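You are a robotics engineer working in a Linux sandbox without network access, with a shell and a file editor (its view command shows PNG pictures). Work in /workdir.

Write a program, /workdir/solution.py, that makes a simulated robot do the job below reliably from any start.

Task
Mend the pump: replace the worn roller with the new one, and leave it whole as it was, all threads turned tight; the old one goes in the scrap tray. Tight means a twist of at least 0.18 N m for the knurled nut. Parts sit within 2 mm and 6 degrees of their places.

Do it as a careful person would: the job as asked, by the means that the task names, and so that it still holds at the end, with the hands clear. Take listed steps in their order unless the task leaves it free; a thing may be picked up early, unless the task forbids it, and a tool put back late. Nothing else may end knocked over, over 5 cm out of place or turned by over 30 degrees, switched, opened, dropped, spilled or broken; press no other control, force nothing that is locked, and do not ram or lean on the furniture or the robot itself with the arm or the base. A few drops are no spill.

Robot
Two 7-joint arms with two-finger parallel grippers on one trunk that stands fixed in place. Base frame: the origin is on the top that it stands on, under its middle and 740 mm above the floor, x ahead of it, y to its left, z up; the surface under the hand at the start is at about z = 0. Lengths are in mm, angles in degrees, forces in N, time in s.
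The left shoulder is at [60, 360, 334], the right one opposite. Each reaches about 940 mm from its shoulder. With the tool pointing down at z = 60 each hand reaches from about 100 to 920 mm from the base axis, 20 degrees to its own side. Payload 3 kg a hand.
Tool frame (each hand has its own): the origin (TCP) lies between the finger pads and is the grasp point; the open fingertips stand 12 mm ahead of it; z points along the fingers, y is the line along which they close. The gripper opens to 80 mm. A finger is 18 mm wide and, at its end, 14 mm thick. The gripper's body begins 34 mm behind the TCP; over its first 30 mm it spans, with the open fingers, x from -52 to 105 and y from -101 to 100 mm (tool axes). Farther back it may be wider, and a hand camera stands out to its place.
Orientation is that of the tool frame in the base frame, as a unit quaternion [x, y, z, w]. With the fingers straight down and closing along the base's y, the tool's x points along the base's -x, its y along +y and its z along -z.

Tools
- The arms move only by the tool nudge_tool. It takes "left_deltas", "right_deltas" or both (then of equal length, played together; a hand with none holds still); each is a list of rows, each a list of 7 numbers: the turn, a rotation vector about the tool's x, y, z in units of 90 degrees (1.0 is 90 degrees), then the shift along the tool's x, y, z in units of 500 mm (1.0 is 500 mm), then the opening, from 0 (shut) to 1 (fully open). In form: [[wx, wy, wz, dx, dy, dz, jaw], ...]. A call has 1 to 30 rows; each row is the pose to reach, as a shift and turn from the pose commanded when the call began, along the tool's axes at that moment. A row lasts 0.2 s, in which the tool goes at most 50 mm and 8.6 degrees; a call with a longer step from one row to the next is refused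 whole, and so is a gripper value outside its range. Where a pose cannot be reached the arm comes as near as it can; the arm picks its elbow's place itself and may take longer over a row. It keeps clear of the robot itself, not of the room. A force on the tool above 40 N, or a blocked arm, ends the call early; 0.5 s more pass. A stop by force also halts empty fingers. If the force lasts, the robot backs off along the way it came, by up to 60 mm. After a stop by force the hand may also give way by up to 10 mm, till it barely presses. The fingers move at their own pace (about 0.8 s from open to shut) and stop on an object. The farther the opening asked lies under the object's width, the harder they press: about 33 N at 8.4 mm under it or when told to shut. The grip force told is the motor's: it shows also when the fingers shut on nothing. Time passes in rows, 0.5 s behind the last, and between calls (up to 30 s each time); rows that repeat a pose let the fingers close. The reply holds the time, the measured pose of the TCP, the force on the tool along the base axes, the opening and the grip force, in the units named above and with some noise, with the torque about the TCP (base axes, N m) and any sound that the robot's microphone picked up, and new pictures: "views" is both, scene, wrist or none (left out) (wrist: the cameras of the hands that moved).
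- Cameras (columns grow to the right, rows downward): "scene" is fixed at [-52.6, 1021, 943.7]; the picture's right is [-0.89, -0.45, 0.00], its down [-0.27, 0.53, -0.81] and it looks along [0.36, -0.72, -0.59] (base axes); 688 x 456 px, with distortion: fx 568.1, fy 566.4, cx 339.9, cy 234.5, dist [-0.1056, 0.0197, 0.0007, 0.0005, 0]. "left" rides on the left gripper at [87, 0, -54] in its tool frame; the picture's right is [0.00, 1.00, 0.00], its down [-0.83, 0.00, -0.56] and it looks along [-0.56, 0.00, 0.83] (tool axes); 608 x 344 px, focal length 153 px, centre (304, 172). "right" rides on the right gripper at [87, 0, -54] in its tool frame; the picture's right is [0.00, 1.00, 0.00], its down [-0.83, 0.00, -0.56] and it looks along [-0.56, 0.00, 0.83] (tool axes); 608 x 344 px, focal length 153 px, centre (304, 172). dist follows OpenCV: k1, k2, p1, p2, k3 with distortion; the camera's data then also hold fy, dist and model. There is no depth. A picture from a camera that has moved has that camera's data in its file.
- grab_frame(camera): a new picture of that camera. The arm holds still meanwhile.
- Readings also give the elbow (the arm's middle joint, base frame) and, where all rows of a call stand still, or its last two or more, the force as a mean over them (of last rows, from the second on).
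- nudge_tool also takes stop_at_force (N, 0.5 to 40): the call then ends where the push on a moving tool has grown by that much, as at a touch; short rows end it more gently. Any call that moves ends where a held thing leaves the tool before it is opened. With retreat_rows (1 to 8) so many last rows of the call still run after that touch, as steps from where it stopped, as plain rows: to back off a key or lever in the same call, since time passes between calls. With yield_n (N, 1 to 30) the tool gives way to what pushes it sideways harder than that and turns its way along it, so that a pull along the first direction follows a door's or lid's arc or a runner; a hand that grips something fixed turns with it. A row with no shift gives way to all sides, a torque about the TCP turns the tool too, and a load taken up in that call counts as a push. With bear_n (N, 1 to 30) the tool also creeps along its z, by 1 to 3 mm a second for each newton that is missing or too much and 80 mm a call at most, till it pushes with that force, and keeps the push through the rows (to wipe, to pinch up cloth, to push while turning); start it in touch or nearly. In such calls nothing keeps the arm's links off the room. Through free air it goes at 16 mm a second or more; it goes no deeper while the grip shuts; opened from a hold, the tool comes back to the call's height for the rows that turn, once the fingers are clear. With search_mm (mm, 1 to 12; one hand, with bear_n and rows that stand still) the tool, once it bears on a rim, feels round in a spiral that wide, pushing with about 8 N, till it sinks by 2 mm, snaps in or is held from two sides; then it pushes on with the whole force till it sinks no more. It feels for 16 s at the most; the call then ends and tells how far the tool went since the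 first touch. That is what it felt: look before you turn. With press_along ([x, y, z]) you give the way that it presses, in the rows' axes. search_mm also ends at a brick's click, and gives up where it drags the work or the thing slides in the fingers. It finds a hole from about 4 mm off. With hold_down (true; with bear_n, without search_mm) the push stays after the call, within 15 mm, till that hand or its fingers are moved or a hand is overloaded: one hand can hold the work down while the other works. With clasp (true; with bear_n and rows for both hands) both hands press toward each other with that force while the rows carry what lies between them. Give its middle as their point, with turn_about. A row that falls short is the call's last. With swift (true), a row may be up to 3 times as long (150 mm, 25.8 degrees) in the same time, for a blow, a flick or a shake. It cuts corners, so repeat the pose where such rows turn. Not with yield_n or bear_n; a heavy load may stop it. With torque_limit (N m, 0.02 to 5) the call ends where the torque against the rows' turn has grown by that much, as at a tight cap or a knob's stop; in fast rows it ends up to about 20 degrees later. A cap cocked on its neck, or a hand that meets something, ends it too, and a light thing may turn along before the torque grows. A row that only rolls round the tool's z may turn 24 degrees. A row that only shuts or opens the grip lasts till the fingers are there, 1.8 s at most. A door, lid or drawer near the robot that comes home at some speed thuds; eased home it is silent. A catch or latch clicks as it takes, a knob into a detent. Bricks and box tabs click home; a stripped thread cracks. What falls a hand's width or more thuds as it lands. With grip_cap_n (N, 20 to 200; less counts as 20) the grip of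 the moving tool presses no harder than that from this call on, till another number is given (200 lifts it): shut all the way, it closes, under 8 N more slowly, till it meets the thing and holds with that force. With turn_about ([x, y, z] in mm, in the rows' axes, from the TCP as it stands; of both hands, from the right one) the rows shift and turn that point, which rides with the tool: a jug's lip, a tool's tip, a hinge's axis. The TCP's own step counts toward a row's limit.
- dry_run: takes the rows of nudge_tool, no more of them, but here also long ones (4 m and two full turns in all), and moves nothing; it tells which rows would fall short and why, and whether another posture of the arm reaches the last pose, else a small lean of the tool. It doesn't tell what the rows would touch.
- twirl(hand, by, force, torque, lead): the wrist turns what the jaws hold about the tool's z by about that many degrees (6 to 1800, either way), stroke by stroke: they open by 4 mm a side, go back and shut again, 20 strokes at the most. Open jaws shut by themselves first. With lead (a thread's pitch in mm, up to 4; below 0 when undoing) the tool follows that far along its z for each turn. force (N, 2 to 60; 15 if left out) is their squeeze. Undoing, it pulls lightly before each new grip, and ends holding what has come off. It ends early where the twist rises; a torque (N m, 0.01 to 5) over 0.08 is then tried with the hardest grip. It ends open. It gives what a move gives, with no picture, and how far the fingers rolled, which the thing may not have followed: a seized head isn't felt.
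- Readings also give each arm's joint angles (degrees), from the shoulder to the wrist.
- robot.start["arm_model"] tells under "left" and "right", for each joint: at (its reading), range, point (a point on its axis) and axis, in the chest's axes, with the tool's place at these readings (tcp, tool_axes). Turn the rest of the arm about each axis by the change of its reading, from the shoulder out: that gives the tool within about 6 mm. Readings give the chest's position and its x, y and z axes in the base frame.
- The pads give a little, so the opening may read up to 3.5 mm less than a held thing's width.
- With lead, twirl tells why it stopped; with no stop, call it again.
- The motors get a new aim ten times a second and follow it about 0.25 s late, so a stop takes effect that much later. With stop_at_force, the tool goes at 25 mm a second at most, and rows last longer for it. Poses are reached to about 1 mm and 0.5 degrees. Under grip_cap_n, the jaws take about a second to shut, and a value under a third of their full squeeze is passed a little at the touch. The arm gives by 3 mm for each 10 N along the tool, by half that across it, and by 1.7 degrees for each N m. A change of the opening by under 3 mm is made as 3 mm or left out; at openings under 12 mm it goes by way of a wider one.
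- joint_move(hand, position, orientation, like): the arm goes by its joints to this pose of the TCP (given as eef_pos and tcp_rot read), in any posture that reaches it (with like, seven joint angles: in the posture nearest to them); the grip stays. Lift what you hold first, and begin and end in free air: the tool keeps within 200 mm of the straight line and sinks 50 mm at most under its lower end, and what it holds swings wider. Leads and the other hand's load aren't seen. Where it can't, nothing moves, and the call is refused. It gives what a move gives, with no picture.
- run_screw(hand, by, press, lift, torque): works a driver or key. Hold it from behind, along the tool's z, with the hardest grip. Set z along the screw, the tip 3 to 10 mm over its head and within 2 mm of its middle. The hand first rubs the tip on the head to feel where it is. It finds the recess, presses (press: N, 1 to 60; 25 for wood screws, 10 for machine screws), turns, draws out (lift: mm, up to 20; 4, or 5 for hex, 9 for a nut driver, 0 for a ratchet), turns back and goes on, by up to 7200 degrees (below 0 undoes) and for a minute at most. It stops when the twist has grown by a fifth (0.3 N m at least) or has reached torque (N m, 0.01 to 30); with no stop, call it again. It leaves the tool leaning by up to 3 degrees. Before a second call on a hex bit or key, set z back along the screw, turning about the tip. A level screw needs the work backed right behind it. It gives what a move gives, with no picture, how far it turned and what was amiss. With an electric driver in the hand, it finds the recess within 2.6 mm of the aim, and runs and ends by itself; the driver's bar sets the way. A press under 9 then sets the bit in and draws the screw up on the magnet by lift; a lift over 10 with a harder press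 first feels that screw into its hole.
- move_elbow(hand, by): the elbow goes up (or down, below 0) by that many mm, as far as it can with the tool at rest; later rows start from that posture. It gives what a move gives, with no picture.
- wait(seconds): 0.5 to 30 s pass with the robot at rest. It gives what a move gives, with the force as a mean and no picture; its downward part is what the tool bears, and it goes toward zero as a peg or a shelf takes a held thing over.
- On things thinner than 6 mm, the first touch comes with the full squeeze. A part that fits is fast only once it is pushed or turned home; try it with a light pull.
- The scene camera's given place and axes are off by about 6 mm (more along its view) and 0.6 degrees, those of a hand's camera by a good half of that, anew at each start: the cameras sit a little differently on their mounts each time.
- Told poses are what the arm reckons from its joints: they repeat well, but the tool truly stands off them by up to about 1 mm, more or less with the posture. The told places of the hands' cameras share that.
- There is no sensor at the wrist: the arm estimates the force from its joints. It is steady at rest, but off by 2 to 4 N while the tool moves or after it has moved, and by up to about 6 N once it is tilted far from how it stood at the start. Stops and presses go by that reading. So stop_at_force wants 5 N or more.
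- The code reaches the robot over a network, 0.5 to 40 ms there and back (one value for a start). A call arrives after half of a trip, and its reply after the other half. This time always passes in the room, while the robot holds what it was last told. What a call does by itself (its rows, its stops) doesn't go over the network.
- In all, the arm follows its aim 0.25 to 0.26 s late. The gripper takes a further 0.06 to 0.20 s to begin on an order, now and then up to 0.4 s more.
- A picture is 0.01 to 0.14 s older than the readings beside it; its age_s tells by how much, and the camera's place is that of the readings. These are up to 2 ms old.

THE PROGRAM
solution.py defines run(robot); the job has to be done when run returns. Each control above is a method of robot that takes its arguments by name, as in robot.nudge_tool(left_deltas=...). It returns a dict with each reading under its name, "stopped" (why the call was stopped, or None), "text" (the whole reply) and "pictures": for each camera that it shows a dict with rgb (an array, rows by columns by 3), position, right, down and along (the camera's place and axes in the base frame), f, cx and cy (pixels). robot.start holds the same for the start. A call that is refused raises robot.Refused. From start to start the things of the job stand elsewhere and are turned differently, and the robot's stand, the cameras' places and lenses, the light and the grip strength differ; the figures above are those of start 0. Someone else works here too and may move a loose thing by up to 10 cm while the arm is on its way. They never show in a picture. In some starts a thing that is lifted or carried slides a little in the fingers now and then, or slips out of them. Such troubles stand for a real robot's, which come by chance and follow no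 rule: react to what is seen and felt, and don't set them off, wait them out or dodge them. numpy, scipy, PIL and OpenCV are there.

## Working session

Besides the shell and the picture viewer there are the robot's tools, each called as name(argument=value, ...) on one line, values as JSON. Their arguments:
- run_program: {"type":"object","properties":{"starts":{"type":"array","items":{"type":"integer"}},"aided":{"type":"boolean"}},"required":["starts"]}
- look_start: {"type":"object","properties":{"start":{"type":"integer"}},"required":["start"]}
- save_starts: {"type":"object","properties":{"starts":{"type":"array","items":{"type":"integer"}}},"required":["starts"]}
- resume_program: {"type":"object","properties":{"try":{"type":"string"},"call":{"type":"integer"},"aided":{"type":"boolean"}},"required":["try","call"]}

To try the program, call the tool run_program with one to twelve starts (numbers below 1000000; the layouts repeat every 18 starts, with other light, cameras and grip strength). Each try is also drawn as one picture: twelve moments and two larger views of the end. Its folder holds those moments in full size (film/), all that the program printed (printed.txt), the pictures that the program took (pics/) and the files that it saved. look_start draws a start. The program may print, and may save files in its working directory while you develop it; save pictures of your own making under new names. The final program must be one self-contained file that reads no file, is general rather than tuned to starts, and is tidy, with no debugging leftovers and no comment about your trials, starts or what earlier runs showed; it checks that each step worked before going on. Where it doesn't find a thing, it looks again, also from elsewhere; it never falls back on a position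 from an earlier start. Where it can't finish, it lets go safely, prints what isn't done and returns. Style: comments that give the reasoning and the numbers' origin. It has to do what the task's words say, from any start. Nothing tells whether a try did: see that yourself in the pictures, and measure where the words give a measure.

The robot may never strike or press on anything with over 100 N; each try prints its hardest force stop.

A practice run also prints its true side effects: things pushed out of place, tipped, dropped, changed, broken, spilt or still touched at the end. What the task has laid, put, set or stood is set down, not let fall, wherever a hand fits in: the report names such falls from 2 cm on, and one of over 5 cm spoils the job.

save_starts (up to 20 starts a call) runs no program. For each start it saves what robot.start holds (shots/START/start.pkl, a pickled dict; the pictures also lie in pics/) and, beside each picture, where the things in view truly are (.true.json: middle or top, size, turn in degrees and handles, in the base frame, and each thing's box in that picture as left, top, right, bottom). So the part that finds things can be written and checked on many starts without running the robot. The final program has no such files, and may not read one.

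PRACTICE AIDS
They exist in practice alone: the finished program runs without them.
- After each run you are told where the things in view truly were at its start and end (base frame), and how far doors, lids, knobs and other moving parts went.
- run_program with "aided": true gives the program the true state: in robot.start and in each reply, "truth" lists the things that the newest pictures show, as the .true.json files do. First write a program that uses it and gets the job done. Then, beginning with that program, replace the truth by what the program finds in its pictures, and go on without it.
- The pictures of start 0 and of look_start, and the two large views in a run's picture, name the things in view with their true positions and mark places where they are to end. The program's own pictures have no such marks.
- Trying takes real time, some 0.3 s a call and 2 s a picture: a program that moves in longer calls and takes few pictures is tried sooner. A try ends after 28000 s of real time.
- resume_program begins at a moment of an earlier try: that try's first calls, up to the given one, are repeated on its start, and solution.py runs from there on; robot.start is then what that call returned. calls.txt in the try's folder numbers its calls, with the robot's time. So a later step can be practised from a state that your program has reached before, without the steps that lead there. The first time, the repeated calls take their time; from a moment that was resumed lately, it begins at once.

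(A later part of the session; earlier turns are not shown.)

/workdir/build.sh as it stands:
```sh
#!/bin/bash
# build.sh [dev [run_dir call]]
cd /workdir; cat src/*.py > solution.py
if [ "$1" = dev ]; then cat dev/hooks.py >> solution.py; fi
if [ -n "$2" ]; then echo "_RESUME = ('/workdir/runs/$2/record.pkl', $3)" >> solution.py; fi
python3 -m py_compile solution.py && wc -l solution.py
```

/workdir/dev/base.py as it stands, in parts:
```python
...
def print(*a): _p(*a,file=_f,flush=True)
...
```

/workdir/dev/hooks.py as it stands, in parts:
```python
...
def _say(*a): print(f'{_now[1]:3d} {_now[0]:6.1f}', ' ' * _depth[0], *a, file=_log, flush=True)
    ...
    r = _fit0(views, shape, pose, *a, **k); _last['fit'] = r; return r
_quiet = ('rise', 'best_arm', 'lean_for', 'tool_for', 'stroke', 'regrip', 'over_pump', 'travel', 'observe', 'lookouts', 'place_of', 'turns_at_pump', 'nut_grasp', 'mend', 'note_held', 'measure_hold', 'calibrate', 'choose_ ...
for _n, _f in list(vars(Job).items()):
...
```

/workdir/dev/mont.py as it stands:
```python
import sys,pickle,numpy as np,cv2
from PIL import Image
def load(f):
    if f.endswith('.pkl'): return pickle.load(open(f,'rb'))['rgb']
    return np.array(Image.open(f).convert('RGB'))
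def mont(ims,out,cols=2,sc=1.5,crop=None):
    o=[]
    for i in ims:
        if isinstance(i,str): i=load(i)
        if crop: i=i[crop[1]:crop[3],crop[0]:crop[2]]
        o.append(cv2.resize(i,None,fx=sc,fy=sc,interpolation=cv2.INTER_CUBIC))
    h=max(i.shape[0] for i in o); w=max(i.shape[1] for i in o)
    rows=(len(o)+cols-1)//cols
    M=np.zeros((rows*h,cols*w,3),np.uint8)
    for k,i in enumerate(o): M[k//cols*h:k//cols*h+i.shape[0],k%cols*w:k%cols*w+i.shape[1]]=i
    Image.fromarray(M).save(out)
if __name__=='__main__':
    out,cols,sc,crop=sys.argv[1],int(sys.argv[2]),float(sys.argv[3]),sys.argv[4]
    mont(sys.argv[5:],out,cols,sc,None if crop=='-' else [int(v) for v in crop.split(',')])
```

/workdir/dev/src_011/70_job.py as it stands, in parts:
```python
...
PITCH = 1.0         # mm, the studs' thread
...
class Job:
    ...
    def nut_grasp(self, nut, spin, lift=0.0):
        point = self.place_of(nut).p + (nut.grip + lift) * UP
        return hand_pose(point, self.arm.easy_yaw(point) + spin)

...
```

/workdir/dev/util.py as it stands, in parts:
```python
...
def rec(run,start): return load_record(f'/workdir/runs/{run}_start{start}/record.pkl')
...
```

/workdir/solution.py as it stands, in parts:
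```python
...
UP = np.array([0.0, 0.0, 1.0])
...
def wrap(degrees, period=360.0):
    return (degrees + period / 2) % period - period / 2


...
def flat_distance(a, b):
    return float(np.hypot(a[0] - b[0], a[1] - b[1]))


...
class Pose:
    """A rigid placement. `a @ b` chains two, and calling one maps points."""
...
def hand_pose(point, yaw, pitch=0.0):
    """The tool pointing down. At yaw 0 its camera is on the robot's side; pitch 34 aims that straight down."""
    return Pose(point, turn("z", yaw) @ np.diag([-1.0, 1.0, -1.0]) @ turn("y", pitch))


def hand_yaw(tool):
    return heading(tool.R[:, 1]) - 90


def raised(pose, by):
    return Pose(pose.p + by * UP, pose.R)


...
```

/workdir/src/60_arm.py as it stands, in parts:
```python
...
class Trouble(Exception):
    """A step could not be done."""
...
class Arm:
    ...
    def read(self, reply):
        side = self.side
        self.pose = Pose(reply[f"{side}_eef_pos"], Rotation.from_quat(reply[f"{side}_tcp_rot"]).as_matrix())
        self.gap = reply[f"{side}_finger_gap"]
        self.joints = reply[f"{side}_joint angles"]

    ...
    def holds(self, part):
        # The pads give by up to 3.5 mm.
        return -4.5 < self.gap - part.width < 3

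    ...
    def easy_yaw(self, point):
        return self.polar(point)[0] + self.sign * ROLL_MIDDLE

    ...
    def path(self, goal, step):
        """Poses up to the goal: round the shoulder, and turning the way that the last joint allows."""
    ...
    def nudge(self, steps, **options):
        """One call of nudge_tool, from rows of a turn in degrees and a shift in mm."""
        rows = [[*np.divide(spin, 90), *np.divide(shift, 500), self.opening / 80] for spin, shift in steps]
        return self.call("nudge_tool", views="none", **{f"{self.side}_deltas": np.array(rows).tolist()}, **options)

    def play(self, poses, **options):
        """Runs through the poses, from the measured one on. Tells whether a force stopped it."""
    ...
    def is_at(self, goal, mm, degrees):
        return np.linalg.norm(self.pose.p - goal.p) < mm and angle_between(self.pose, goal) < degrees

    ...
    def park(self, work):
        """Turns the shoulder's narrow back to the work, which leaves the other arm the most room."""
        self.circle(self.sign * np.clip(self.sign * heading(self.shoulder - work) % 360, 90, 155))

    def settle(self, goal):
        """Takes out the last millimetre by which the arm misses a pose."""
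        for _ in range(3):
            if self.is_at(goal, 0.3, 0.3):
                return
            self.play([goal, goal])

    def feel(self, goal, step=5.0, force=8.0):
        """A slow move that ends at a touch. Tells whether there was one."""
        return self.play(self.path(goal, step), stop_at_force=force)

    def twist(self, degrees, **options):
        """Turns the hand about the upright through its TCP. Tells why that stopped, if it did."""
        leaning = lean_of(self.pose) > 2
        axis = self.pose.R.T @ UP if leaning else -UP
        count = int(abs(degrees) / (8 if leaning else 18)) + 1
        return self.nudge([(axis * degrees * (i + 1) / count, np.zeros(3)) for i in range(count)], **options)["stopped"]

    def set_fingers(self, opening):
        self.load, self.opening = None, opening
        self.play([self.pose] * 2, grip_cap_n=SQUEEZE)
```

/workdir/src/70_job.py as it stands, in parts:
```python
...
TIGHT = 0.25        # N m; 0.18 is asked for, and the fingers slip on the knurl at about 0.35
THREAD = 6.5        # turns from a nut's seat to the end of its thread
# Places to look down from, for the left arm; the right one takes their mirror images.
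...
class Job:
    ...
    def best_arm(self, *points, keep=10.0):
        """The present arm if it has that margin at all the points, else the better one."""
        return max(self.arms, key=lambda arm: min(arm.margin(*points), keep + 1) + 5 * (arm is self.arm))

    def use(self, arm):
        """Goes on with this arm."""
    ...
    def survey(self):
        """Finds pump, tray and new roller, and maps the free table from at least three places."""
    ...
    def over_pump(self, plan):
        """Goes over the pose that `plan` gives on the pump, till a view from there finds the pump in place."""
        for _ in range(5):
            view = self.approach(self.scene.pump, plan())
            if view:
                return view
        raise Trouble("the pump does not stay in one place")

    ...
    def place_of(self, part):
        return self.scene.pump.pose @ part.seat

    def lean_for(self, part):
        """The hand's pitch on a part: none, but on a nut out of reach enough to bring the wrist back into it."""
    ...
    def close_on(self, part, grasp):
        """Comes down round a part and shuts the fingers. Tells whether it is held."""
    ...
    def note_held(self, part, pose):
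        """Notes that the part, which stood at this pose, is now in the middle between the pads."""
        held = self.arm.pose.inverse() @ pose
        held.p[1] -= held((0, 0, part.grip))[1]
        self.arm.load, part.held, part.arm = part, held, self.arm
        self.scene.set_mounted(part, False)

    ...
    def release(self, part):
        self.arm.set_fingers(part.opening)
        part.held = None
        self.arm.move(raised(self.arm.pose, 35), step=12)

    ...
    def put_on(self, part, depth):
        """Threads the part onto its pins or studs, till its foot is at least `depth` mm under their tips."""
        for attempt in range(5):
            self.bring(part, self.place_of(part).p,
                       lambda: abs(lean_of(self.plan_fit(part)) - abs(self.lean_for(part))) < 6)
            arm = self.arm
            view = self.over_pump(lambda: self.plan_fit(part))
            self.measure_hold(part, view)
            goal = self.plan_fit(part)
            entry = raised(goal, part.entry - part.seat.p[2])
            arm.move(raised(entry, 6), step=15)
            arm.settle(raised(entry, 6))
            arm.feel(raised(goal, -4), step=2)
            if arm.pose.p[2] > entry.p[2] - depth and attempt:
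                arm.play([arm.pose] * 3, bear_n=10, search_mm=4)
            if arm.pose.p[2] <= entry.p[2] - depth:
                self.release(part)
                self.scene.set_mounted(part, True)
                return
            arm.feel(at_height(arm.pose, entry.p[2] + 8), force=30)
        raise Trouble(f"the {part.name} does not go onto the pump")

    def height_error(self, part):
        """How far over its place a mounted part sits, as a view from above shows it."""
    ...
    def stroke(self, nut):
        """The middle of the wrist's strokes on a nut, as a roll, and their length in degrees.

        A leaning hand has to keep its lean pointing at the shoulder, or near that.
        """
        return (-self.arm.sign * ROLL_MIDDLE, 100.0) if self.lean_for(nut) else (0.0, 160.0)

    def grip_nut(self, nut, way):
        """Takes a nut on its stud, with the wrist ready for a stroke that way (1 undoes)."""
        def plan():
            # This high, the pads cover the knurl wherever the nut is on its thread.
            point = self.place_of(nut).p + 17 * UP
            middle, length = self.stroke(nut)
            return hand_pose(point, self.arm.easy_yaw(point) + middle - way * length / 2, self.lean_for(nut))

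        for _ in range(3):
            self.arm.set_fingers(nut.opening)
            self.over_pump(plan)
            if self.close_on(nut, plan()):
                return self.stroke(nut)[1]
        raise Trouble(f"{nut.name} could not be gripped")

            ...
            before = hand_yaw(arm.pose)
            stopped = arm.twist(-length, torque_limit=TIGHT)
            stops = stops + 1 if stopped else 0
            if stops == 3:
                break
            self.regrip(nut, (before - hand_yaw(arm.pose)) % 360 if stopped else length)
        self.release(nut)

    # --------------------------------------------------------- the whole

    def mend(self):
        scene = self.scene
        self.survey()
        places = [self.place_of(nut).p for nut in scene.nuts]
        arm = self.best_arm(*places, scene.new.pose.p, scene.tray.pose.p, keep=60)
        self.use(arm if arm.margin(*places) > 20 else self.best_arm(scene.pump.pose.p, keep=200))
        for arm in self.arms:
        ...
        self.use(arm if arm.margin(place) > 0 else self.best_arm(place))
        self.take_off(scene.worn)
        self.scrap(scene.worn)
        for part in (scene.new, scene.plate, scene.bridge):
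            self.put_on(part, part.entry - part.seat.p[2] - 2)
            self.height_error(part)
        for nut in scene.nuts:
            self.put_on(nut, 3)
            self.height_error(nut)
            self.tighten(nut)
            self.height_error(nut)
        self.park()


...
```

```bash
cd /workdir; for s in 37 50; do echo == $s; grep -E "passed its limit|REFUSED|SHORT|out of reach|!!|height_error \(|  use |leant|sound|heard" runs/015_start$s/log.txt | sed -E 's/ +/ /g' | cut -c1-260; done; echo; awk '/ tighten /{f=1} f' runs/015_start37/log.txt | grep "torq=" | sed -E 's/ +/ /g; s/\. nudge//; s/torq=0.25//' | cut -c1-190 | head -50
```

```text
== 37
 8 14.4 use right
 33 54.2 use right
119 200.5 use right
204 346.4 . nudge r 13 stop=6 [219.8 -20.3 12.6] y79.4 t0.2 F [-1.2 0.2 0.9] Tz -0.12 g 25.5/43 q [ 1 157 0 -15] stopped in row 7 (right hand): the force on the tool passed its limit at 40 N (the readings are from after the stop); the commanded pose is now the
206 348.9 use right
229 386.2 use right
254 422.8 use right
280 462.1 use left
333 546.9 use right
378 614.3 = height_error (-0.53 0.94)
378 614.3 use right
409 653.5 = height_error (0.04 0.77)
409 653.5 use right
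456 723.7 = height_error (0.12 0.93)
456 723.7 use right
463 736.0 use right
466 739.1 use right
491 773.2 = height_error (5.62 0.98)
569 904.0 = height_error (-0.30 0.89)
569 904.0 use right
626 980.3 = height_error (6.32 1.00)
708 1115.0 = height_error (0.11 0.98)
== 50
 8 14.6 use right
 33 51.8 use right
 36 54.2 REFUSED joint_move [335.8470312804944, 400.42467786344304, 215.0] it found no way there; nothing moved
162 317.4 use right
249 465.7 use right
274 505.2 use right
299 541.5 use right
323 578.5 use right
360 625.2 = height_error (-0.48 0.96)
360 625.2 use right
388 663.1 = height_error (0.25 0.95)
388 663.1 use right
416 700.9 = height_error (0.32 0.95)
416 700.9 use right
443 736.5 = height_error (5.76 0.97)
559 972.8 = height_error (0.05 1.00)
559 972.8 use right
589 1011.6 = height_error (5.22 0.94)
675 1147.2 = height_error (0.05 0.98)

505 792.1  r 9  [253.7 302.7 133.2] y38.5 t0.1 F [1.8 4. 0.1] Tz -0.08 g 25.8/43 q [-22 93 18 25] 
509 799.2  r 9  [253.4 302.8 133.6] y38.6 t0.1 F [ 0.3 2.4 -0.3] Tz -0.03 g 25.2/43 q [-21 93 18 25] 
513 807.7  r 9  [252.8 302.8 132.7] y38.6 t0.1 F [-1.1 2.6 0.8] Tz 0.04 g 25.8/43 q [-22 93 18 25] 
517 815.4  r 9  [252.1 302.2 133.1] y38.8 t0.1 F [-2.5 1.6 -1. ] Tz -0.05 g 25.8/43 q [-21 93 17 25] 
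521 822.7  r 9  [252.6 302.5 133.5] y39.0 t0.2 F [-1.7 3.4 1.1] Tz -0.14 g 24.6/43 q [-22 93 18 24] 
525 830.0  r 9  [251.8 302.3 133.1] y38.5 t0.1 F [-2.6 -0.2 0.8] Tz -0.02 g 24.9/43 q [-22 93 18 25] 
529 837.7  r 9  [251.6 301.9 133.4] y38.6 t0.0 F [-2.4 -1.6 0.7] Tz -0.07 g 25.2/43 q [-22 93 18 25] 
533 845.7  r 9  [251.7 302.1 133.7] y38.7 t0.3 F [-3.5 0.5 1.3] Tz -0.14 g 24.6/43 q [-21 93 18 25] 
537 853.8  r 9  [251.2 302. 133.2] y38.6 t0.2 F [-4.1 -1.1 1.2] Tz -0.04 g 24.9/43 q [-21 93 18 25] 
541 861.3  r 9  [251.1 301.9 133.1] y38.5 t0.3 F [-3.3 -0.5 -0.5] Tz -0.08 g 25.2/43 q [-20 94 17 26] 
545 869.0  r 9  [250.7 301.6 132.8] y38.9 t0.4 F [-5.1 -3.1 0. ] Tz -0.01 g 24.6/43 q [-20 94 17 25] 
549 877.0  r 9  [250.4 301.5 132.8] y38.9 t0.0 F [-5.3 -2.7 0. ] Tz -0.11 g 24.9/43 q [-19 94 16 26] 
553 884.8  r 9  [249.8 301.3 133.5] y38.9 t0.0 F [-6.3 -5.4 1.1] Tz -0.12 g 25.2/43 q [-18 94 15 26] 
557 891.9  r 9  [251.7 300.5 133.3] y-254.5 t0.2 F [ 0. -1.3 1.2] Tz -0.07 g 24.6/43 q [ -4 94 4 -34] stopped in row 7 (right hand): the torque grew by the amount asked; the commanded pose i
561 896.7  r 9  [249.9 301.9 133.5] y-165.2 t0.1 F [0.8 0.7 0. ] Tz -0.22 g 24.6/43 q [ 12 94 -9 -115] stopped in row 2 (right hand): the torque grew by the amount asked; the commanded pose 
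565 900.6  r 9  [250. 302. 133.7] y-167.5 t0.2 F [-0.8 -2.1 2.2] Tz -0.18 g 24.6/43 q [ 12 94 -10 -113] stopped in row 2 (right hand): the torque grew by the amount asked; the commanded pose
640 998.0  r 9  [293.2 175.9 134.2] y31.5 t0.1 F [-0.9 -0.7 0.9] Tz -0.12 g 25.8/43 q [-24 120 16 24] 
644 1005.1  r 9  [292.8 175.5 133.3] y31.5 t0.2 F [-0.5 -3.1 -0.2] Tz -0.17 g 25.2/43 q [-24 120 16 24] 
648 1012.8  r 9  [293.3 175.4 133.5] y31.4 t0.2 F [ 2.1 1. -0.2] Tz -0.04 g 25.8/43 q [-24 120 16 24] 
652 1020.7  r 9  [293.3 175.6 134. ] y31.4 t0.2 F [ 1.8 -2.8 1.2] Tz -0.15 g 25.2/43 q [-23 120 15 25] 
656 1028.8  r 9  [293.1 175.6 133.6] y31.6 t0.1 F [ 1.2 -2.5 1.1] Tz -0.06 g 24.6/43 q [-23 120 15 24] 
660 1036.2  r 9  [293.7 175.8 133.8] y31.7 t0.1 F [ 0.4 -3.3 0.1] Tz 0.04 g 25.2/43 q [-24 120 16 24] 
664 1043.9  r 9  [293.5 175.7 133.7] y31.2 t0.2 F [ 0.2 -2.8 0.9] Tz -0.07 g 24.9/43 q [-24 119 16 24] 
668 1051.4  r 9  [293.6 175.8 133.5] y31.1 t0.3 F [ 1.3 -2.8 0.4] Tz -0.09 g 24.6/43 q [-24 119 16 24] 
672 1059.1  r 9  [293.3 175.6 133.6] y31.6 t0.2 F [ 0.5 -0.5 0.2] Tz -0.02 g 24.9/44 q [-23 120 15 25] 
676 1067.4  r 9  [293.7 175.6 133.6] y31.4 t0.2 F [-1.8 -0.4 0.3] Tz -0.08 g 24.9/43 q [-22 120 15 25] 
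680 1074.6  r 9  [293.4 175.7 133.6] y31.6 t0.1 F [-0.1 -1.8 0.9] Tz -0.04 g 24.6/43 q [-23 120 15 25] 
684 1081.4  r 9  [293.5 175.5 134. ] y-225.3 t0.1 F [-0.5 -1.4 1.1] Tz -0.02 g 24.9/43 q [ -6 120 4 -71] stopped in row 4 (right hand): the torque grew by the amount asked; the commanded pos
688 1088.0  r 9  [293.4 175.8 133.3] y31.6 t0.4 F [ 0.1 0.3 -1.6] Tz -0.03 g 24.9/43 q [-23 120 15 25] 
692 1096.5  r 9  [293.2 175.6 132.9] y31.6 t0.3 F [ 0.1 -0.4 -1.5] Tz -0.12 g 25.2/42 q [-22 120 15 25] 
696 1103.0  r 9  [293.4 175.4 134.1] y-205.0 t0.2 F [-1.5 -1.7 2.6] Tz -0.25 g 24.6/43 q [ -1 120 1 -89] stopped in row 4 (right hand): the torque grew by the amount asked; the commanded pos
700 1107.7  r 9  [293.4 175.4 133.8] y-181.0 t0.1 F [-1.2 -2.6 1.8] Tz -0.25 g 24.6/43 q [ 4 120 -2 -111] stopped in row 3 (right hand): the torque grew by the amount asked; the commanded po
704 1111.6  r 9  [293.3 175.4 133.7] y-168.7 t0.1 F [-0.1 0.8 0.3] Tz -0.34 g 24.6/43 q [ 6 120 -4 -122] stopped in row 2 (right hand): the torque grew by the amount asked; the commanded pos
```

```bash
cd /workdir; dev/lg 015 37 194 206 330 | grep -v "= follow"; grep -h "stop=6" runs/015_start{37,50}/log.txt | sed -E 's/ +/ /g' | cut -c1-250; python3 - <<'EOF'
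import sys; sys.path.insert(0,'dev')
from util import *
r=rec('015',37)
print(r[204][2]['text'][-700:]); print(np.array(r[204][1]['right_deltas'])[:,3:6]*500)
EOF
```

```text
194 326.8 . r 9 [293.8 177.3 134. ] y-168.6 t0.5 F [1.2 -1.5 0.1] Tz -0.10 g 25.5/43 q [29 119 -20 -111] 
195 328.7 . r 7 stop=8.0 [293.6 177.1 139.7] y-168.9 t0.4 F [0.5 -1.2 -0.1] Tz -0.11 g 25.5/43 q [30 119 -20 -111] 
196 329.9 . r 3 stop=15 [293.5 177.6 149.8] y-168.4 t0.5 F [0.1 0.1 -0.6] Tz -0.06 g 25.5/43 q [30 119 -19 -112] 
196 329.9 set_aside knurled nut 2 right [294.2 177.4 116.9]
196 329.9 free_spot knurled nut 2 right [294.2 177.4 116.9] ()
196 329.9 = free_spot [220.1 -19.3 10.3 y-100.2 t0.4]
197 331.4 . r 3 [294.1 177.8 179.8] y-168.3 t0.5 F [-1. -1.2 -1.4] Tz -0.12 g 25.5/43 q [32 119 -16 -114] 
198 332.3 . r 2 [294. 177.2 215.4] y-168.3 t0.5 F [-1.6 -0.1 -1.2] Tz -0.10 g 25.5/43 q [34 118 -13 -116] 
199 335.4 . joint r 0 [219.9 -19.1 214.7] y79.9 t0.4 F [-0.1 0.3 0.5] Tz -0.08 g 25.5/43 q [65 0 158 0 -15] 
200 336.6 . r 3 [220.1 -20.1 180. ] y79.9 t0.4 F [0. 0.5 0.9] Tz -0.02 g 25.5/43 q [0 160 0 -15] 
201 336.6 = measure_hold True view201 knurled nut 2 grip-point [-0.9 -0.1 -3.3] axis [0. 0.1 -57.3] yaw -168.9 0.76
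201 336.6 lay_down knurled nut 2 [219.7 -20.8 10.7 y-100.2 t0.1]
202 337.6 . r 2 [220.2 -20.1 180.2] y79.9 t0.4 F [0.1 0.7 0.9] Tz -0.02 g 25.5/44 q [0 160 0 -15] 
203 344.6 . r 16 stop=8.0 [219.7 -20.3 20.1] y79.4 t0.2 F [0.3 -1.5 1. ] Tz -0.05 g 25.5/43 q [1 157 0 -15] 
204 346.4 . r 13 stop=6 [219.8 -20.3 12.6] y79.4 t0.2 F [-1.2 0.2 0.9] Tz -0.12 g 25.5/43 q [1 157 0 -15] stopped in row 7: the force on the tool passed its limit at 40 N 
204 346.4 release knurled nut 2
205 347.5 . r 2 [219.8 -20.3 12.6] y79.4 t0.2 F [-1.8 -0.4 1.2] Tz -0.13 g 42.3/0 q [0 157 0 -15] 
206 348.9 . r 4 [219.6 -20.5 47.7] y79.4 t0.2 F [0.6 -0.3 -1. ] Tz -0.16 g 42.3/0 q [1 159 0 -15] 
206 348.9 = lay_down True
206 348.9 use right
206 348.9 take_off bridge
117 198.0 . nudge r 13 stop=6 [219.9 39.6 12.6] y82.9 t0.8 F [-0.4 -0.2 1.1] Tz 0.00 g 25.5/43 q [ 1 147 -3 -13] stopped in row 7 (right hand): the force on the tool changed by as much as was asked; the commanded pose now lies on the row's line, as f
204 346.4 . nudge r 13 stop=6 [219.8 -20.3 12.6] y79.4 t0.2 F [-1.2 0.2 0.9] Tz -0.12 g 25.5/43 q [ 1 157 0 -15] stopped in row 7 (right hand): the force on the tool passed its limit at 40 N (the readings are from after the stop); the commanded pose 
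227 383.5 . nudge r 13 stop=6 [459.9 40.5 25.3] y29.7 t0.7 F [-0.1 -1.6 2. ] Tz 0.02 g 27.5/43 q [ 0 121 0 15] stopped in row 8 (right hand): the force on the tool changed by as much as was asked; the commanded pose now lies on the row's line, as far
252 420.3 . nudge r 13 stop=6 [ 340.4 -140.1 22.3] y83.1 t0.0 F [ 0.1 -0.5 1.2] Tz -0.04 g 14.8/43 q [ 0 161 -1 -44] stopped in row 7 (right hand): the force on the tool changed by as much as was asked; the commanded pose now lies on the row's line, 
278 459.2 . nudge r 13 stop=6 [365.4 -35. 30.5] y-267.9 t0.6 F [ 0.2 -0.9 1.3] Tz 0.01 g 18.8/43 q [ 1 146 1 -46] stopped in row 8 (right hand): the force on the tool changed by as much as was asked; the commanded pose now lies on the row's line, as 
331 544.2 . nudge l 13 stop=6 [ 479.6 -101.4 25. ] y-32.8 t0.5 F [-1.2 -1. -0.7] Tz -0.05 g 18.8/43 q [ 0 109 0 15] stopped in row 8 (left hand): the force on the tool changed by as much as was asked; the commanded pose now lies on the row's line, as
160 315.0 . nudge r 13 stop=6 [398.9 100.9 13.8] y-201.8 t11.3 F [-0.1 -1. 2.1] Tz -0.05 g 26.1/42 q [ 10 118 10 -117] stopped in row 6 (right hand): the force on the tool changed by as much as was asked; the commanded pose now lies on the row's line
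247 463.3 . nudge r 13 stop=6 [459.3 120.3 12.1] y5.0 t0.5 F [-0.6 -1.9 -0.4] Tz 0.01 g 25.4/42 q [ 1 108 -2 47] stopped in row 7 (right hand): the force on the tool changed by as much as was asked; the commanded pose now lies on the row's line, as f
272 502.8 . nudge r 13 stop=6 [500.2 20.5 22.6] y55.9 t0.3 F [-0.8 -1.5 1. ] Tz 0.12 g 27.7/42 q [ 0 118 0 -15] stopped in row 8 (right hand): the force on the tool changed by as much as was asked; the commanded pose now lies on the row's line, as fa
297 539.0 . nudge r 13 stop=6 [259.9 -20.6 22.7] y74.6 t0.4 F [-0.3 -1. 0.5] Tz 0.05 g 14.9/42 q [ 1 154 0 -15] stopped in row 7 (right hand): the force on the tool changed by as much as was asked; the commanded pose now lies on the row's line, as fa
321 576.1 . nudge r 13 stop=6 [268.6 93.3 29.5] y-264.3 t0.5 F [0.2 0.4 1.2] Tz 0.05 g 20.1/41 q [ -1 136 1 -31] stopped in row 8 (right hand): the force on the tool changed by as much as was asked; the commanded pose now lies on the row's line, as f
.3, -43.2]
left_elbow: [67.0, 344.9, 659.9]
right_eef_pos: [219.8, -20.3, 12.6]
right_tcp_rot: [-0.639, 0.769, 0.001, -0.001]
right_ft_force: [-1.2, 0.2, 0.9]
right_torque: [0.06, -0.25, -0.12]
right_finger_gap: 25.5
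right_grasp_force: 42.8
right_joint angles: [64.1, 20.9, 0.6, 156.8, 0.0, 2.3, -14.9]
right_elbow: [142.0, -188.9, 600.0]
right joints allow a turn about the tool's z of: [180.0, -250.0]
chest position: [-0.0, 0.1, 334.1]
chest axes: [[1.0, 0.0, 0.0], [0.0, 1.0, 0.0], [0.0, 0.0, 1.0]]
stops so far: 1, the hardest at 40 N
stopped in row 7 (right hand): the force on the tool passed its limit at 40 N (the readings are from after the stop); the commanded pose is now the measured one
[[ 0.05 -0.02  1.88]
 [ 0.09 -0.03  3.75]
 [ 0.14 -0.05  5.63]
 [ 0.18 -0.06  7.5 ]
 [ 0.23 -0.08  9.38]
 [ 0.27 -0.1  11.25]
 [ 0.32 -0.11 13.13]
 [ 0.37 -0.13 15.  ]
 [ 0.41 -0.15 16.88]
 [ 0.46 -0.16 18.75]
 [ 0.5  -0.18 20.63]
 [ 0.55 -0.19 22.5 ]
 [ 0.6  -0.21 24.38]]
```

```bash
cd /workdir; dev/lg 015 50 33 60 150 | grep -v "= follow"; echo ...; dev/lg 015 50 140 162 150 | grep -v "= follow";  awk '/ tighten /{f=1} f' runs/015_start50/log.txt | grep "torq=" | sed -E 's/ +/ /g; s/\. nudge//; s/torq=0.25//; s/\(right hand.*//' | cut -c1-140 | sed -n '1~3p;20,27p;38,50p'
```

```text
 33 51.8 . joint l 0 [-356.6 555.1 380. ] y-250.2 t0.2 F [1. -0.1 -1. ] Tz 0.10 g 79.9/0 q [-150 -4 130 -1 -44] 
 33 51.8 use right
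 33 51.8 unscrew knurled nut 1
 33 51.8 grip_nut knurled nut 1 1
 34 53.1 . r 2 [355.7 343. 169.8] y21.9 t0.2 F [-0.2 -0.5 1.9] Tz 0.06 g 41.9/0 q [0 67 0 45] 
 34 53.1 approach pump [337.5 405.9 134.3 y-159.9 t12.9]
 35 54.2 . r 3 [355.6 343.3 215.1] y21.9 t0.2 F [-0.9 0.4 -0.3] Tz -0.02 g 41.9/0 q [0 65 0 45] 
 36 54.2 REFUSED joint_move [335.8470312804944, 400.42467786344304, 215.0] it found no way there; nothing moved
 37 55.8 . r 3 [335.6 399.8 214.9] y20.4 t12.9 F [-0.7 -0.2 0.5] Tz 0.01 g 41.9/0 q [8 55 -19 59] 
 38 56.9 . r 3 [337.9 406. 180. ] y19.6 t12.8 F [-1.3 -0.9 0.9] Tz 0.18 g 41.9/0 q [8 54 -18 60] 
 39 56.9 close_on knurled nut 1 [337.9 405.4 133.9 y-160.0 t12.7]
 40 57.9 . r 2 [337.8 406. 180. ] y20.2 t13.2 F [-1.9 -0.8 1.2] Tz 0.14 g 41.9/0 q [7 54 -19 59] 
 41 58.8 . r 2 [337.6 405. 179.8] y20.3 t12.5 F [-1.1 0.1 0.3] Tz 0.10 g 41.9/0 q [8 53 -18 59] 
 42 59.7 . r 2 [337.8 406. 180. ] y20.3 t12.5 F [-0.6 -0.4 0.4] Tz 0.10 g 41.9/0 q [8 53 -18 59] 
 43 62.2 . r 10 stop=8.0 [338.4 406. 134.2] y19.7 t12.8 F [-1.1 -1.4 1.4] Tz 0.15 g 41.9/0 q [7 54 -19 60] 
 44 63.1 . r 2 [337.5 404.9 134.3] y20.2 t13.1 F [-1. -0.9 1.6] Tz 0.11 g 41.9/0 q [7 55 -19 60] 
 45 64.0 . r 2 [337.5 405.8 133.2] y20.3 t12.8 F [-1.2 -1.2 1.7] Tz 0.16 g 41.9/0 q [7 54 -19 60] 
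 46 64.9 . r 2 [338.8 405.4 133.7] y19.8 t12.8 F [-0.9 -1.7 1.5] Tz 0.14 g 41.9/0 q [7 53 -19 60] 
 47 66.2 . r 2 [338.6 405.9 134.2] y19.8 t12.8 F [-1.3 -0.3 1.9] Tz 0.05 g 25.1/42 q [7 53 -19 60] 
 47 66.2 = close_on True
 47 66.2 = grip_nut 100.00
 48 69.3 . r 13 [337.8 405.9 134.6] y-240.0 t13.1 F [-0.8 5.9 0.3] Tz -0.09 g 25.1/42 q [33 54 -22 -45] 
 49 70.8 . r 2 [337.8 405.9 134.6] y-240.0 t13.1 F [-0.4 -0.8 0.1] Tz -0.09 g 36.0/0 q [33 54 -22 -45] 
 50 74.0 . r 13 [338.7 405.2 133.4] y19.7 t13.0 F [0.3 -1. 2.8] Tz 0.24 g 36.0/0 q [5 54 -18 60] 
 51 75.3 . r 2 [338.2 405.8 134.3] y19.7 t13.0 F [-1. 1. 1.8] Tz 0.22 g 25.1/42 q [5 54 -18 60] 
 52 78.4 . r 13 [337.7 406. 134.7] y-240.4 t12.9 F [-2.4 5.5 1.2] Tz 0.09 g 25.1/42 q [32 54 -21 -45] 
 53 80.3 . r 2 [337.7 406. 134.7] y-240.6 t12.9 F [-0.1 -0.3 0.6] Tz 0.11 g 36.0/0 q [32 54 -21 -45] 
 54 83.4 . r 13 [339.1 404.4 133.4] y19.3 t12.6 F [-0.9 -2.1 0.1] Tz 0.15 g 36.0/0 q [4 54 -16 60] 
 55 84.7 . r 2 [338.5 405.7 134.1] y19.9 t12.7 F [-0.3 2.8 0.8] Tz 0.08 g 24.8/42 q [4 53 -16 59] 
 56 87.8 . r 13 [337.5 406.5 134.6] y-240.5 t12.5 F [-2.6 2. 2.9] Tz -0.08 g 24.8/42 q [30 54 -21 -45] 
 57 88.9 . r 2 [338.7 404.7 133.9] y-240.5 t12.5 F [-0.5 -0.2 1.5] Tz -0.13 g 35.6/0 q [30 55 -21 -45] 
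 58 92.1 . r 13 [337.8 404.8 134.1] y19.5 t12.4 F [0.8 -0.9 1.2] Tz 0.04 g 35.6/0 q [4 53 -15 59] 
 59 93.2 . r 2 [337.6 405.6 134.1] y19.6 t12.4 F [-0.4 2.4 0.8] Tz 0.02 g 25.1/42 q [4 53 -15 59] 
 60 96.3 . r 13 [337.7 405.6 134.5] y-240.3 t12.2 F [-3.4 0.7 3.5] Tz 0.00 g 25.1/42 q [30 54 -20 -46] 
...
140 275.3 . r 13 [334.7 406.8 134.6] y-240.1 t10.1 F [-7. 5.1 3.8] Tz 0.02 g 25.7/42 q [24 52 -16 -46] 
141 277.6 . r 2 [334.6 406.7 134.6] y-240.1 t10.2 F [-0.1 -0.5 1.5] Tz 0.04 g 35.6/0 q [24 52 -16 -46] 
142 280.7 . r 13 [338.4 405.1 133.9] y19.4 t10.0 F [-0.7 -1. 1. ] Tz -0.05 g 35.6/0 q [0 47 -9 56] 
143 281.8 . r 2 [338.4 405.5 134.1] y19.5 t10.0 F [-0.9 0.8 1.3] Tz -0.04 g 25.1/42 q [0 47 -9 56] 
144 284.9 . r 13 [334.4 407.3 134.5] y-239.9 t10.0 F [-8.1 5.3 1.6] Tz 0.06 g 25.1/42 q [24 51 -16 -46] 
145 287.0 . r 7 stop=8.0 [334.5 406.7 135.8] y-239.9 t10.0 F [-0.6 -0.2 0.4] Tz 0.04 g 25.1/42 q [24 52 -16 -46] stopped in row 7: TOUCH
146 287.9 . r 2 [334.4 407.3 134.9] y-239.9 t9.9 F [-2.3 -2.9 1.8] Tz 0.01 g 25.1/42 q [24 51 -16 -46] 
147 289.0 . r 2 [334.5 407.3 134.8] y-240.0 t9.9 F [-1. 0.2 1.4] Tz 0.03 g 36.3/0 q [24 51 -16 -46] 
148 292.1 . r 13 [333.7 407.9 134.9] y19.9 t10.0 F [-0.7 -0.8 0.4] Tz 0.18 g 36.3/0 q [0 49 -9 56] 
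149 293.2 . r 2 [336. 405.6 135.3] y19.9 t10.0 F [1.3 -6.3 2.1] Tz 0.09 g 26.1/42 q [0 49 -10 56] 
150 296.3 . r 13 [334.9 406. 135.2] y-240.0 t10.0 F [-2. -7. 2.6] Tz -0.04 g 26.1/42 q [24 52 -16 -46] 
151 298.2 . r 7 stop=8.0 [334.7 406.4 138.9] y-240.0 t10.0 F [0.4 -3.9 -0.8] Tz -0.06 g 26.1/42 q [24 52 -16 -46] 
152 299.3 . r 3 stop=15 [334.3 407.5 153. ] y-240.0 t10.2 F [-0.6 -0.9 0.4] Tz -0.23 g 26.1/42 q [24 51 -16 -46] 
152 299.3 set_aside knurled nut 1 right [337.9 405.4 116.9]
152 299.3 free_spot knurled nut 1 right [337.9 405.4 116.9] ()
152 299.3 = free_spot [397.8 100.9 9.5 y-21.4 t10.0]
153 300.7 . r 3 [334.4 407.7 179.9] y-240.0 t10.2 F [0.7 0.1 1.4] Tz 0.02 g 26.1/42 q [24 50 -15 -46] 
154 301.6 . r 2 [330.6 397.9 215.3] y-240.0 t10.2 F [-0.9 -0.8 0.2] Tz -0.02 g 26.1/42 q [25 56 -15 -46] 
155 304.1 . joint r 0 [397.5 100.8 214.7] y-201.7 t9.8 F [-1.7 -0.7 1. ] Tz -0.05 g 26.1/42 q [42 10 119 10 -113] 
156 305.2 . r 3 [397.8 100.8 179.7] y-201.2 t10.3 F [-0.3 -0.6 1.9] Tz 0.00 g 26.1/42 q [10 120 10 -114] 
157 305.2 = measure_hold True view157 knurled nut 1 grip-point [0.9 -0.1 -3.3] axis [-11. -0.7 -56.2] yaw -240.0 0.62
157 305.2 lay_down knurled nut 1 [398.6 100.5 10.9 y-21.4 t11.1]
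158 306.2 . r 2 [398.4 100.6 180.7] y-201.2 t10.9 F [-0.2 -0.5 1.2] Tz -0.08 g 26.1/42 q [11 120 10 -115] 
159 313.2 . r 16 stop=8.0 [398.2 100.9 21. ] y-201.7 t11.3 F [-0.6 -1.4 1.4] Tz 0.02 g 26.1/42 q [10 118 10 -117] 
160 315.0 . r 13 stop=6 [398.9 100.9 13.8] y-201.8 t11.3 F [-0.1 -1. 2.1] Tz -0.05 g 26.1/42 q [10 118 10 -117] stopped in row 6: TOUCH
160 315.0 release knurled nut 1
161 316.1 . r 2 [398.6 100.5 13.8] y-201.8 t11.3 F [-0.6 -1.4 1.2] Tz -0.01 g 41.9/0 q [10 118 10 -117] 
162 317.4 . r 4 [398. 100.7 48.9] y-201.8 t11.3 F [-0.4 -1.3 0.6] Tz 0.01 g 41.9/0 q [11 119 10 -116] 
162 317.4 = lay_down True
162 317.4 use right
162 317.4 unscrew knurled nut 2
162 317.4 grip_nut knurled nut 2 1
455 754.4  r 13  [334.9 404.7 133.7] y20.1 t12.1 F [-0.7 -1.3 0.1] Tz 0.00 g 25.4/42 q [-10 55 0 53] 
467 782.3  r 13  [334.8 404.6 133.3] y20.0 t11.6 F [-0.8 -2.3 0. ] Tz 0.08 g 25.7/42 q [-9 54 -2 54] 
479 813.5  r 13  [334.9 405.1 133.3] y20.4 t10.3 F [-1.7 0.3 -2. ] Tz 0.07 g 25.1/42 q [-6 50 -4 54] 
491 835.4  r 13  [334.4 404.1 133.6] y-268.8 t10.7 F [ 0.5 -0.7 -0.3] Tz -0.03 g 25.1/42 q [ 14 60 -11 -18] stopped in row 5 
503 863.2  r 13  [333.4 404.3 132.7] y19.4 t10.5 F [-4.1 0. -0.2] Tz 0.14 g 25.1/42 q [-2 52 -7 56] 
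515 890.7  r 13  [333.6 404.1 133.4] y41.7 t9.1 F [-1.8 0.6 1.5] Tz 0.11 g 25.1/42 q [ 4 56 -10 34] stopped in row 11 
527 916.4  r 13  [332.9 404.6 133.5] y19.4 t8.2 F [-5.1 1.6 0.9] Tz 0.09 g 24.8/42 q [ 0 48 -8 56] 
531 926.2  r 13  [332.9 404.7 132.7] y19.4 t8.2 F [-5. -0.6 0.4] Tz 0.02 g 24.8/42 q [ 0 48 -8 56] 
535 935.6  r 13  [333. 404.4 133.2] y19.3 t8.9 F [-4.9 -0.6 0.9] Tz -0.02 g 25.1/42 q [ 0 48 -8 56] 
539 945.1  r 13  [332.4 404.5 133.4] y19.4 t8.8 F [-4.1 1.6 1.1] Tz -0.13 g 24.8/42 q [ 0 48 -9 56] 
539 945.1  r 13  [332.4 404.5 133.4] y19.4 t8.8 F [-4.1 1.6 1.1] Tz -0.13 g 24.8/42 q [ 0 48 -9 56] 
543 953.5  r 13  [333. 404.7 133.2] y19.5 t8.4 F [-4.8 0.8 0.3] Tz -0.03 g 24.8/42 q [ 0 48 -8 56] 
547 960.7  r 13  [333. 404.4 132.9] y-261.7 t8.4 F [-1.1 2.1 -0.4] Tz -0.29 g 25.1/42 q [ 18 55 -14 -24] stopped in row 4 
551 965.3  r 13  [333.1 404.2 132.9] y-251.6 t8.4 F [-2. 0.8 -0.2] Tz -0.21 g 24.8/42 q [ 20 53 -15 -34] stopped in row 3 
551 965.3  r 13  [333.1 404.2 132.9] y-251.6 t8.4 F [-2. 0.8 -0.2] Tz -0.21 g 24.8/42 q [ 20 53 -15 -34] stopped in row 3 
555 969.5  r 13  [333.1 404.7 132.6] y-242.6 t8.4 F [-1.6 -3.5 1.7] Tz -0.15 g 24.8/42 q [ 22 50 -15 -44] stopped in row 2 
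603 1030.3  r 9  [372.5 278.9 134.2] y29.1 t0.3 F [-3.1 -5.5 0.5] Tz -0.07 g 25.7/42 q [-26 86 22 23] 
607 1037.9  r 9  [372.1 278.6 134.7] y28.7 t0.1 F [-2.4 -4.6 0. ] Tz -0.13 g 24.8/42 q [-25 86 21 24] 
619 1056.9  r 9  [372.3 278.7 134.1] y28.7 t0.3 F [-3.1 -4.3 -0.6] Tz -0.10 g 25.1/42 q [-24 86 21 24] 
631 1078.3  r 9  [372.2 278.5 134.5] y28.6 t0.1 F [-3.7 -4.9 0.3] Tz -0.02 g 25.1/41 q [-24 86 20 24] 
643 1102.8  r 9  [373.4 279.2 133.8] y28.7 t0.3 F [1.2 4.6 0.3] Tz -0.04 g 24.8/42 q [-23 86 20 24] 
647 1110.3  r 9  [372.9 278.9 134.3] y28.8 t0.3 F [3. 3.4 0.9] Tz 0.00 g 25.1/42 q [-22 86 19 25] 
651 1116.4  r 9  [371.8 279.1 134.5] y-192.3 t0.3 F [-0.2 0.2 0.5] Tz 0.03 g 24.8/42 q [ 5 87 -4 -101] stopped in row 3 
655 1121.8  r 9  [373.3 278.9 134.4] y28.4 t0.3 F [3.4 3.6 0.5] Tz -0.07 g 25.1/42 q [-21 86 18 25] 
655 1121.8  r 9  [373.3 278.9 134.4] y28.4 t0.3 F [3.4 3.6 0.5] Tz -0.07 g 25.1/42 q [-21 86 18 25] 
659 1129.1  r 9  [373.5 279.2 133.5] y28.7 t0.3 F [3.7 3.7 0.2] Tz -0.06 g 24.8/42 q [-21 87 18 25] 
663 1135.2  r 9  [372.4 279.1 135. ] y-205.8 t0.6 F [0.4 0.1 1.1] Tz 0.00 g 24.8/41 q [ 3 86 -2 -89] stopped in row 3 
667 1139.6  r 9  [372.5 279. 135.4] y-216.6 t0.4 F [-0.4 1.7 0. ] Tz -0.15 g 24.4/42 q [ 1 86 -1 -79] stopped in row 4 
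667 1139.6  r 9  [372.5 279. 135.4] y-216.6 t0.4 F [-0.4 1.7 0. ] Tz -0.15 g 24.4/42 q [ 1 86 -1 -79] stopped in row 4 
671 1143.7  r 9  [372.6 278.8 135.4] y-173.3 t0.6 F [-0.3 1.1 0. ] Tz -0.35 g 24.8/42 q [ 9 86 -7 -119] stopped in row 2 
```

```bash
cd /workdir; python3 - <<'EOF'
p='/workdir/src/60_arm.py'; s=open(p).read()
a=s.index("    def settle(self"); b=s.index("    def feel(self")
s=s[:a]+'''    def settle(self, goal, mm=0.8):
        """Takes out the last millimetre by which the arm misses a pose."""
        for _ in range(3):
            if self.is_at(goal, mm, mm):
                return
            self.play([goal, goal])

'''+s[b:]
a=s.index("    def twist(self"); b=s.index("    def set_fingers(self")
s=s[:a]+'''    def twist(self, degrees, pitch, **options):
        """Turns a hand with this pitch about the upright through its TCP. Tells why that stopped, if it did."""
        axis = hand_pose((0, 0, 0), 0, pitch).R[2]
        count = int(abs(degrees) / (8 if pitch else 18)) + 1
        return self.nudge([(axis * degrees * (i + 1) / count, np.zeros(3)) for i in range(count)], **options)["stopped"]

'''+s[b:]
open(p,'w').write(s)
p='/workdir/src/70_job.py'; s=open(p).read()
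a=s.index("    def grip_nut(self"); b=s.index("    # --------------------------------------------------------- the whole")
s=s[:a]+'''    def nut_grasp(self, nut, way, lift):
        """The tool's pose at the start of a stroke that way (1 undoes), on a nut `lift` mm over its seat."""
        point = self.place_of(nut).p + (nut.grip + np.clip(lift, 0, THREAD)) * UP
        middle, length = self.stroke(nut)
        return hand_pose(point, self.arm.easy_yaw(point) + middle - way * length / 2, self.lean_for(nut))

    def grip_nut(self, nut, way, lift):
        for _ in range(3):
            self.arm.set_fingers(nut.opening)
            self.over_pump(lambda: self.nut_grasp(nut, way, lift))
            if self.close_on(nut, self.nut_grasp(nut, way, lift)):
                return
        raise Trouble(f"{nut.name} could not be gripped")

    def regrip(self, nut, way, lift):
        """Opens the fingers, takes the wrist back to the start of its stroke and shuts them again."""
        arm, start = self.arm, self.nut_grasp(nut, way, lift)
        arm.set_fingers(nut.width + 11)
        stopped = arm.twist(wrap(hand_yaw(start) - hand_yaw(arm.pose)), self.lean_for(nut))
        arm.settle(start, 1.0)
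        arm.set_fingers(0)
        if stopped or not arm.holds(nut):
            raise Trouble(f"the fingers lost {nut.name}")

    def unscrew(self, nut):
        """Undoes a nut and ends holding it."""
        arm, length = self.arm, self.stroke(nut)[1]
        self.grip_nut(nut, 1, 0)
        for lift in PITCH * np.arange(length / 360, 2 * THREAD, length / 360):
            if arm.twist(length, self.lean_for(nut)):
                raise Trouble(f"{nut.name} does not turn")
            # A pull of 8 N tells whether it is off, and does not lift the pump.
            if lift > THREAD + 0.3:
                start = arm.pose
                if not arm.feel(raised(start, 6), step=1):
                    self.note_held(nut, Pose(arm.pose.p - nut.grip * UP))
                    arm.feel(raised(start, 16), force=15)
                    return
                arm.play([start] * 2)
            self.regrip(nut, 1, lift)
        raise Trouble(f"{nut.name} does not come off")

    def tighten(self, nut, lift):
        """Runs down a nut that sits `lift` mm over its seat, and turns it tight."""
        arm, length, stops = self.arm, self.stroke(nut)[1], 0
        self.grip_nut(nut, -1, lift)
        while lift > -THREAD:
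            before = hand_yaw(arm.pose)
            stopped = arm.twist(-length, self.lean_for(nut), torque_limit=TIGHT)
            lift -= PITCH * max(wrap(before - hand_yaw(arm.pose)), 20) / 360
            # The arm's own friction can feign a stop, so only three in a row near the seat count.
            stops = stops + 1 if stopped and lift < 1 else 0
            self.regrip(nut, -1, lift)
            if stops == 3:
                # A last turn with no limit but the fingers' own slipping.
                arm.twist(-50, self.lean_for(nut))
                break
        self.release(nut)
        if stops < 3:
            raise Trouble(f"{nut.name} does not get tight")

'''+s[b:]
s=s.replace("THREAD = 6.5        # turns from a nut's seat to the end of its thread","THREAD, PITCH = 6.3, 1.0    # mm from a nut's seat to the end of its thread, and for each turn")
s=s.replace('''            self.height_error(nut)
            self.tighten(nut)''','''            self.tighten(nut, self.height_error(nut)[0])''')
s=s.replace("arm.settle(raised(entry, 6))","arm.settle(raised(entry, 6), 0.35)")
open(p,'w').write(s)
p='/workdir/dev/hooks.py'; s=open(p).read()
s=s.replace("'regrip', ","'regrip', 'use', ")
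open(p,'w').write(s)
EOF
./build.sh dev; cat >> solution.py <<'EOF'
def _run0(robot):
    job=Job(robot); S=job.scene; job.survey()
    job.use(job.best_arm(S.pump.pose.p,keep=200))
    for a in job.arms:
        if a is not job.arm: a.park(S.pump.pose.p)
    arm=job.arm
    def tell(tag,nut):
        t=robot.grab_frame(camera=arm.side)['truth']; p=job.place_of(nut).p
        n=min((x for x in t if x['name']=='knurled nut'),key=lambda x:flat_distance(x['centre'],p)); pu=[x for x in t if x['name']=='media pump'][0]
        _say('YAW',tag,n['yaw']-pu['yaw'])
    r0=job.regrip
    def regrip(nut,way,lift): r0(nut,way,lift); tell('regrip',nut)
    job.regrip=regrip
    for nut in S.nuts:
        job.grip_nut(nut,1,0); tell('orig',nut)
        for k in range(2):
            arm.twist(job.stroke(nut)[1],job.lean_for(nut)); job.regrip(nut,1,.4)
        job.release(nut)
        job.tighten(nut,.9); tell('done',nut)
        job.grip_nut(nut,-1,0); arm.twist(-100,job.lean_for(nut)); job.release(nut); tell('extra100',nut)
EOF
```

```text
1504 solution.py
```

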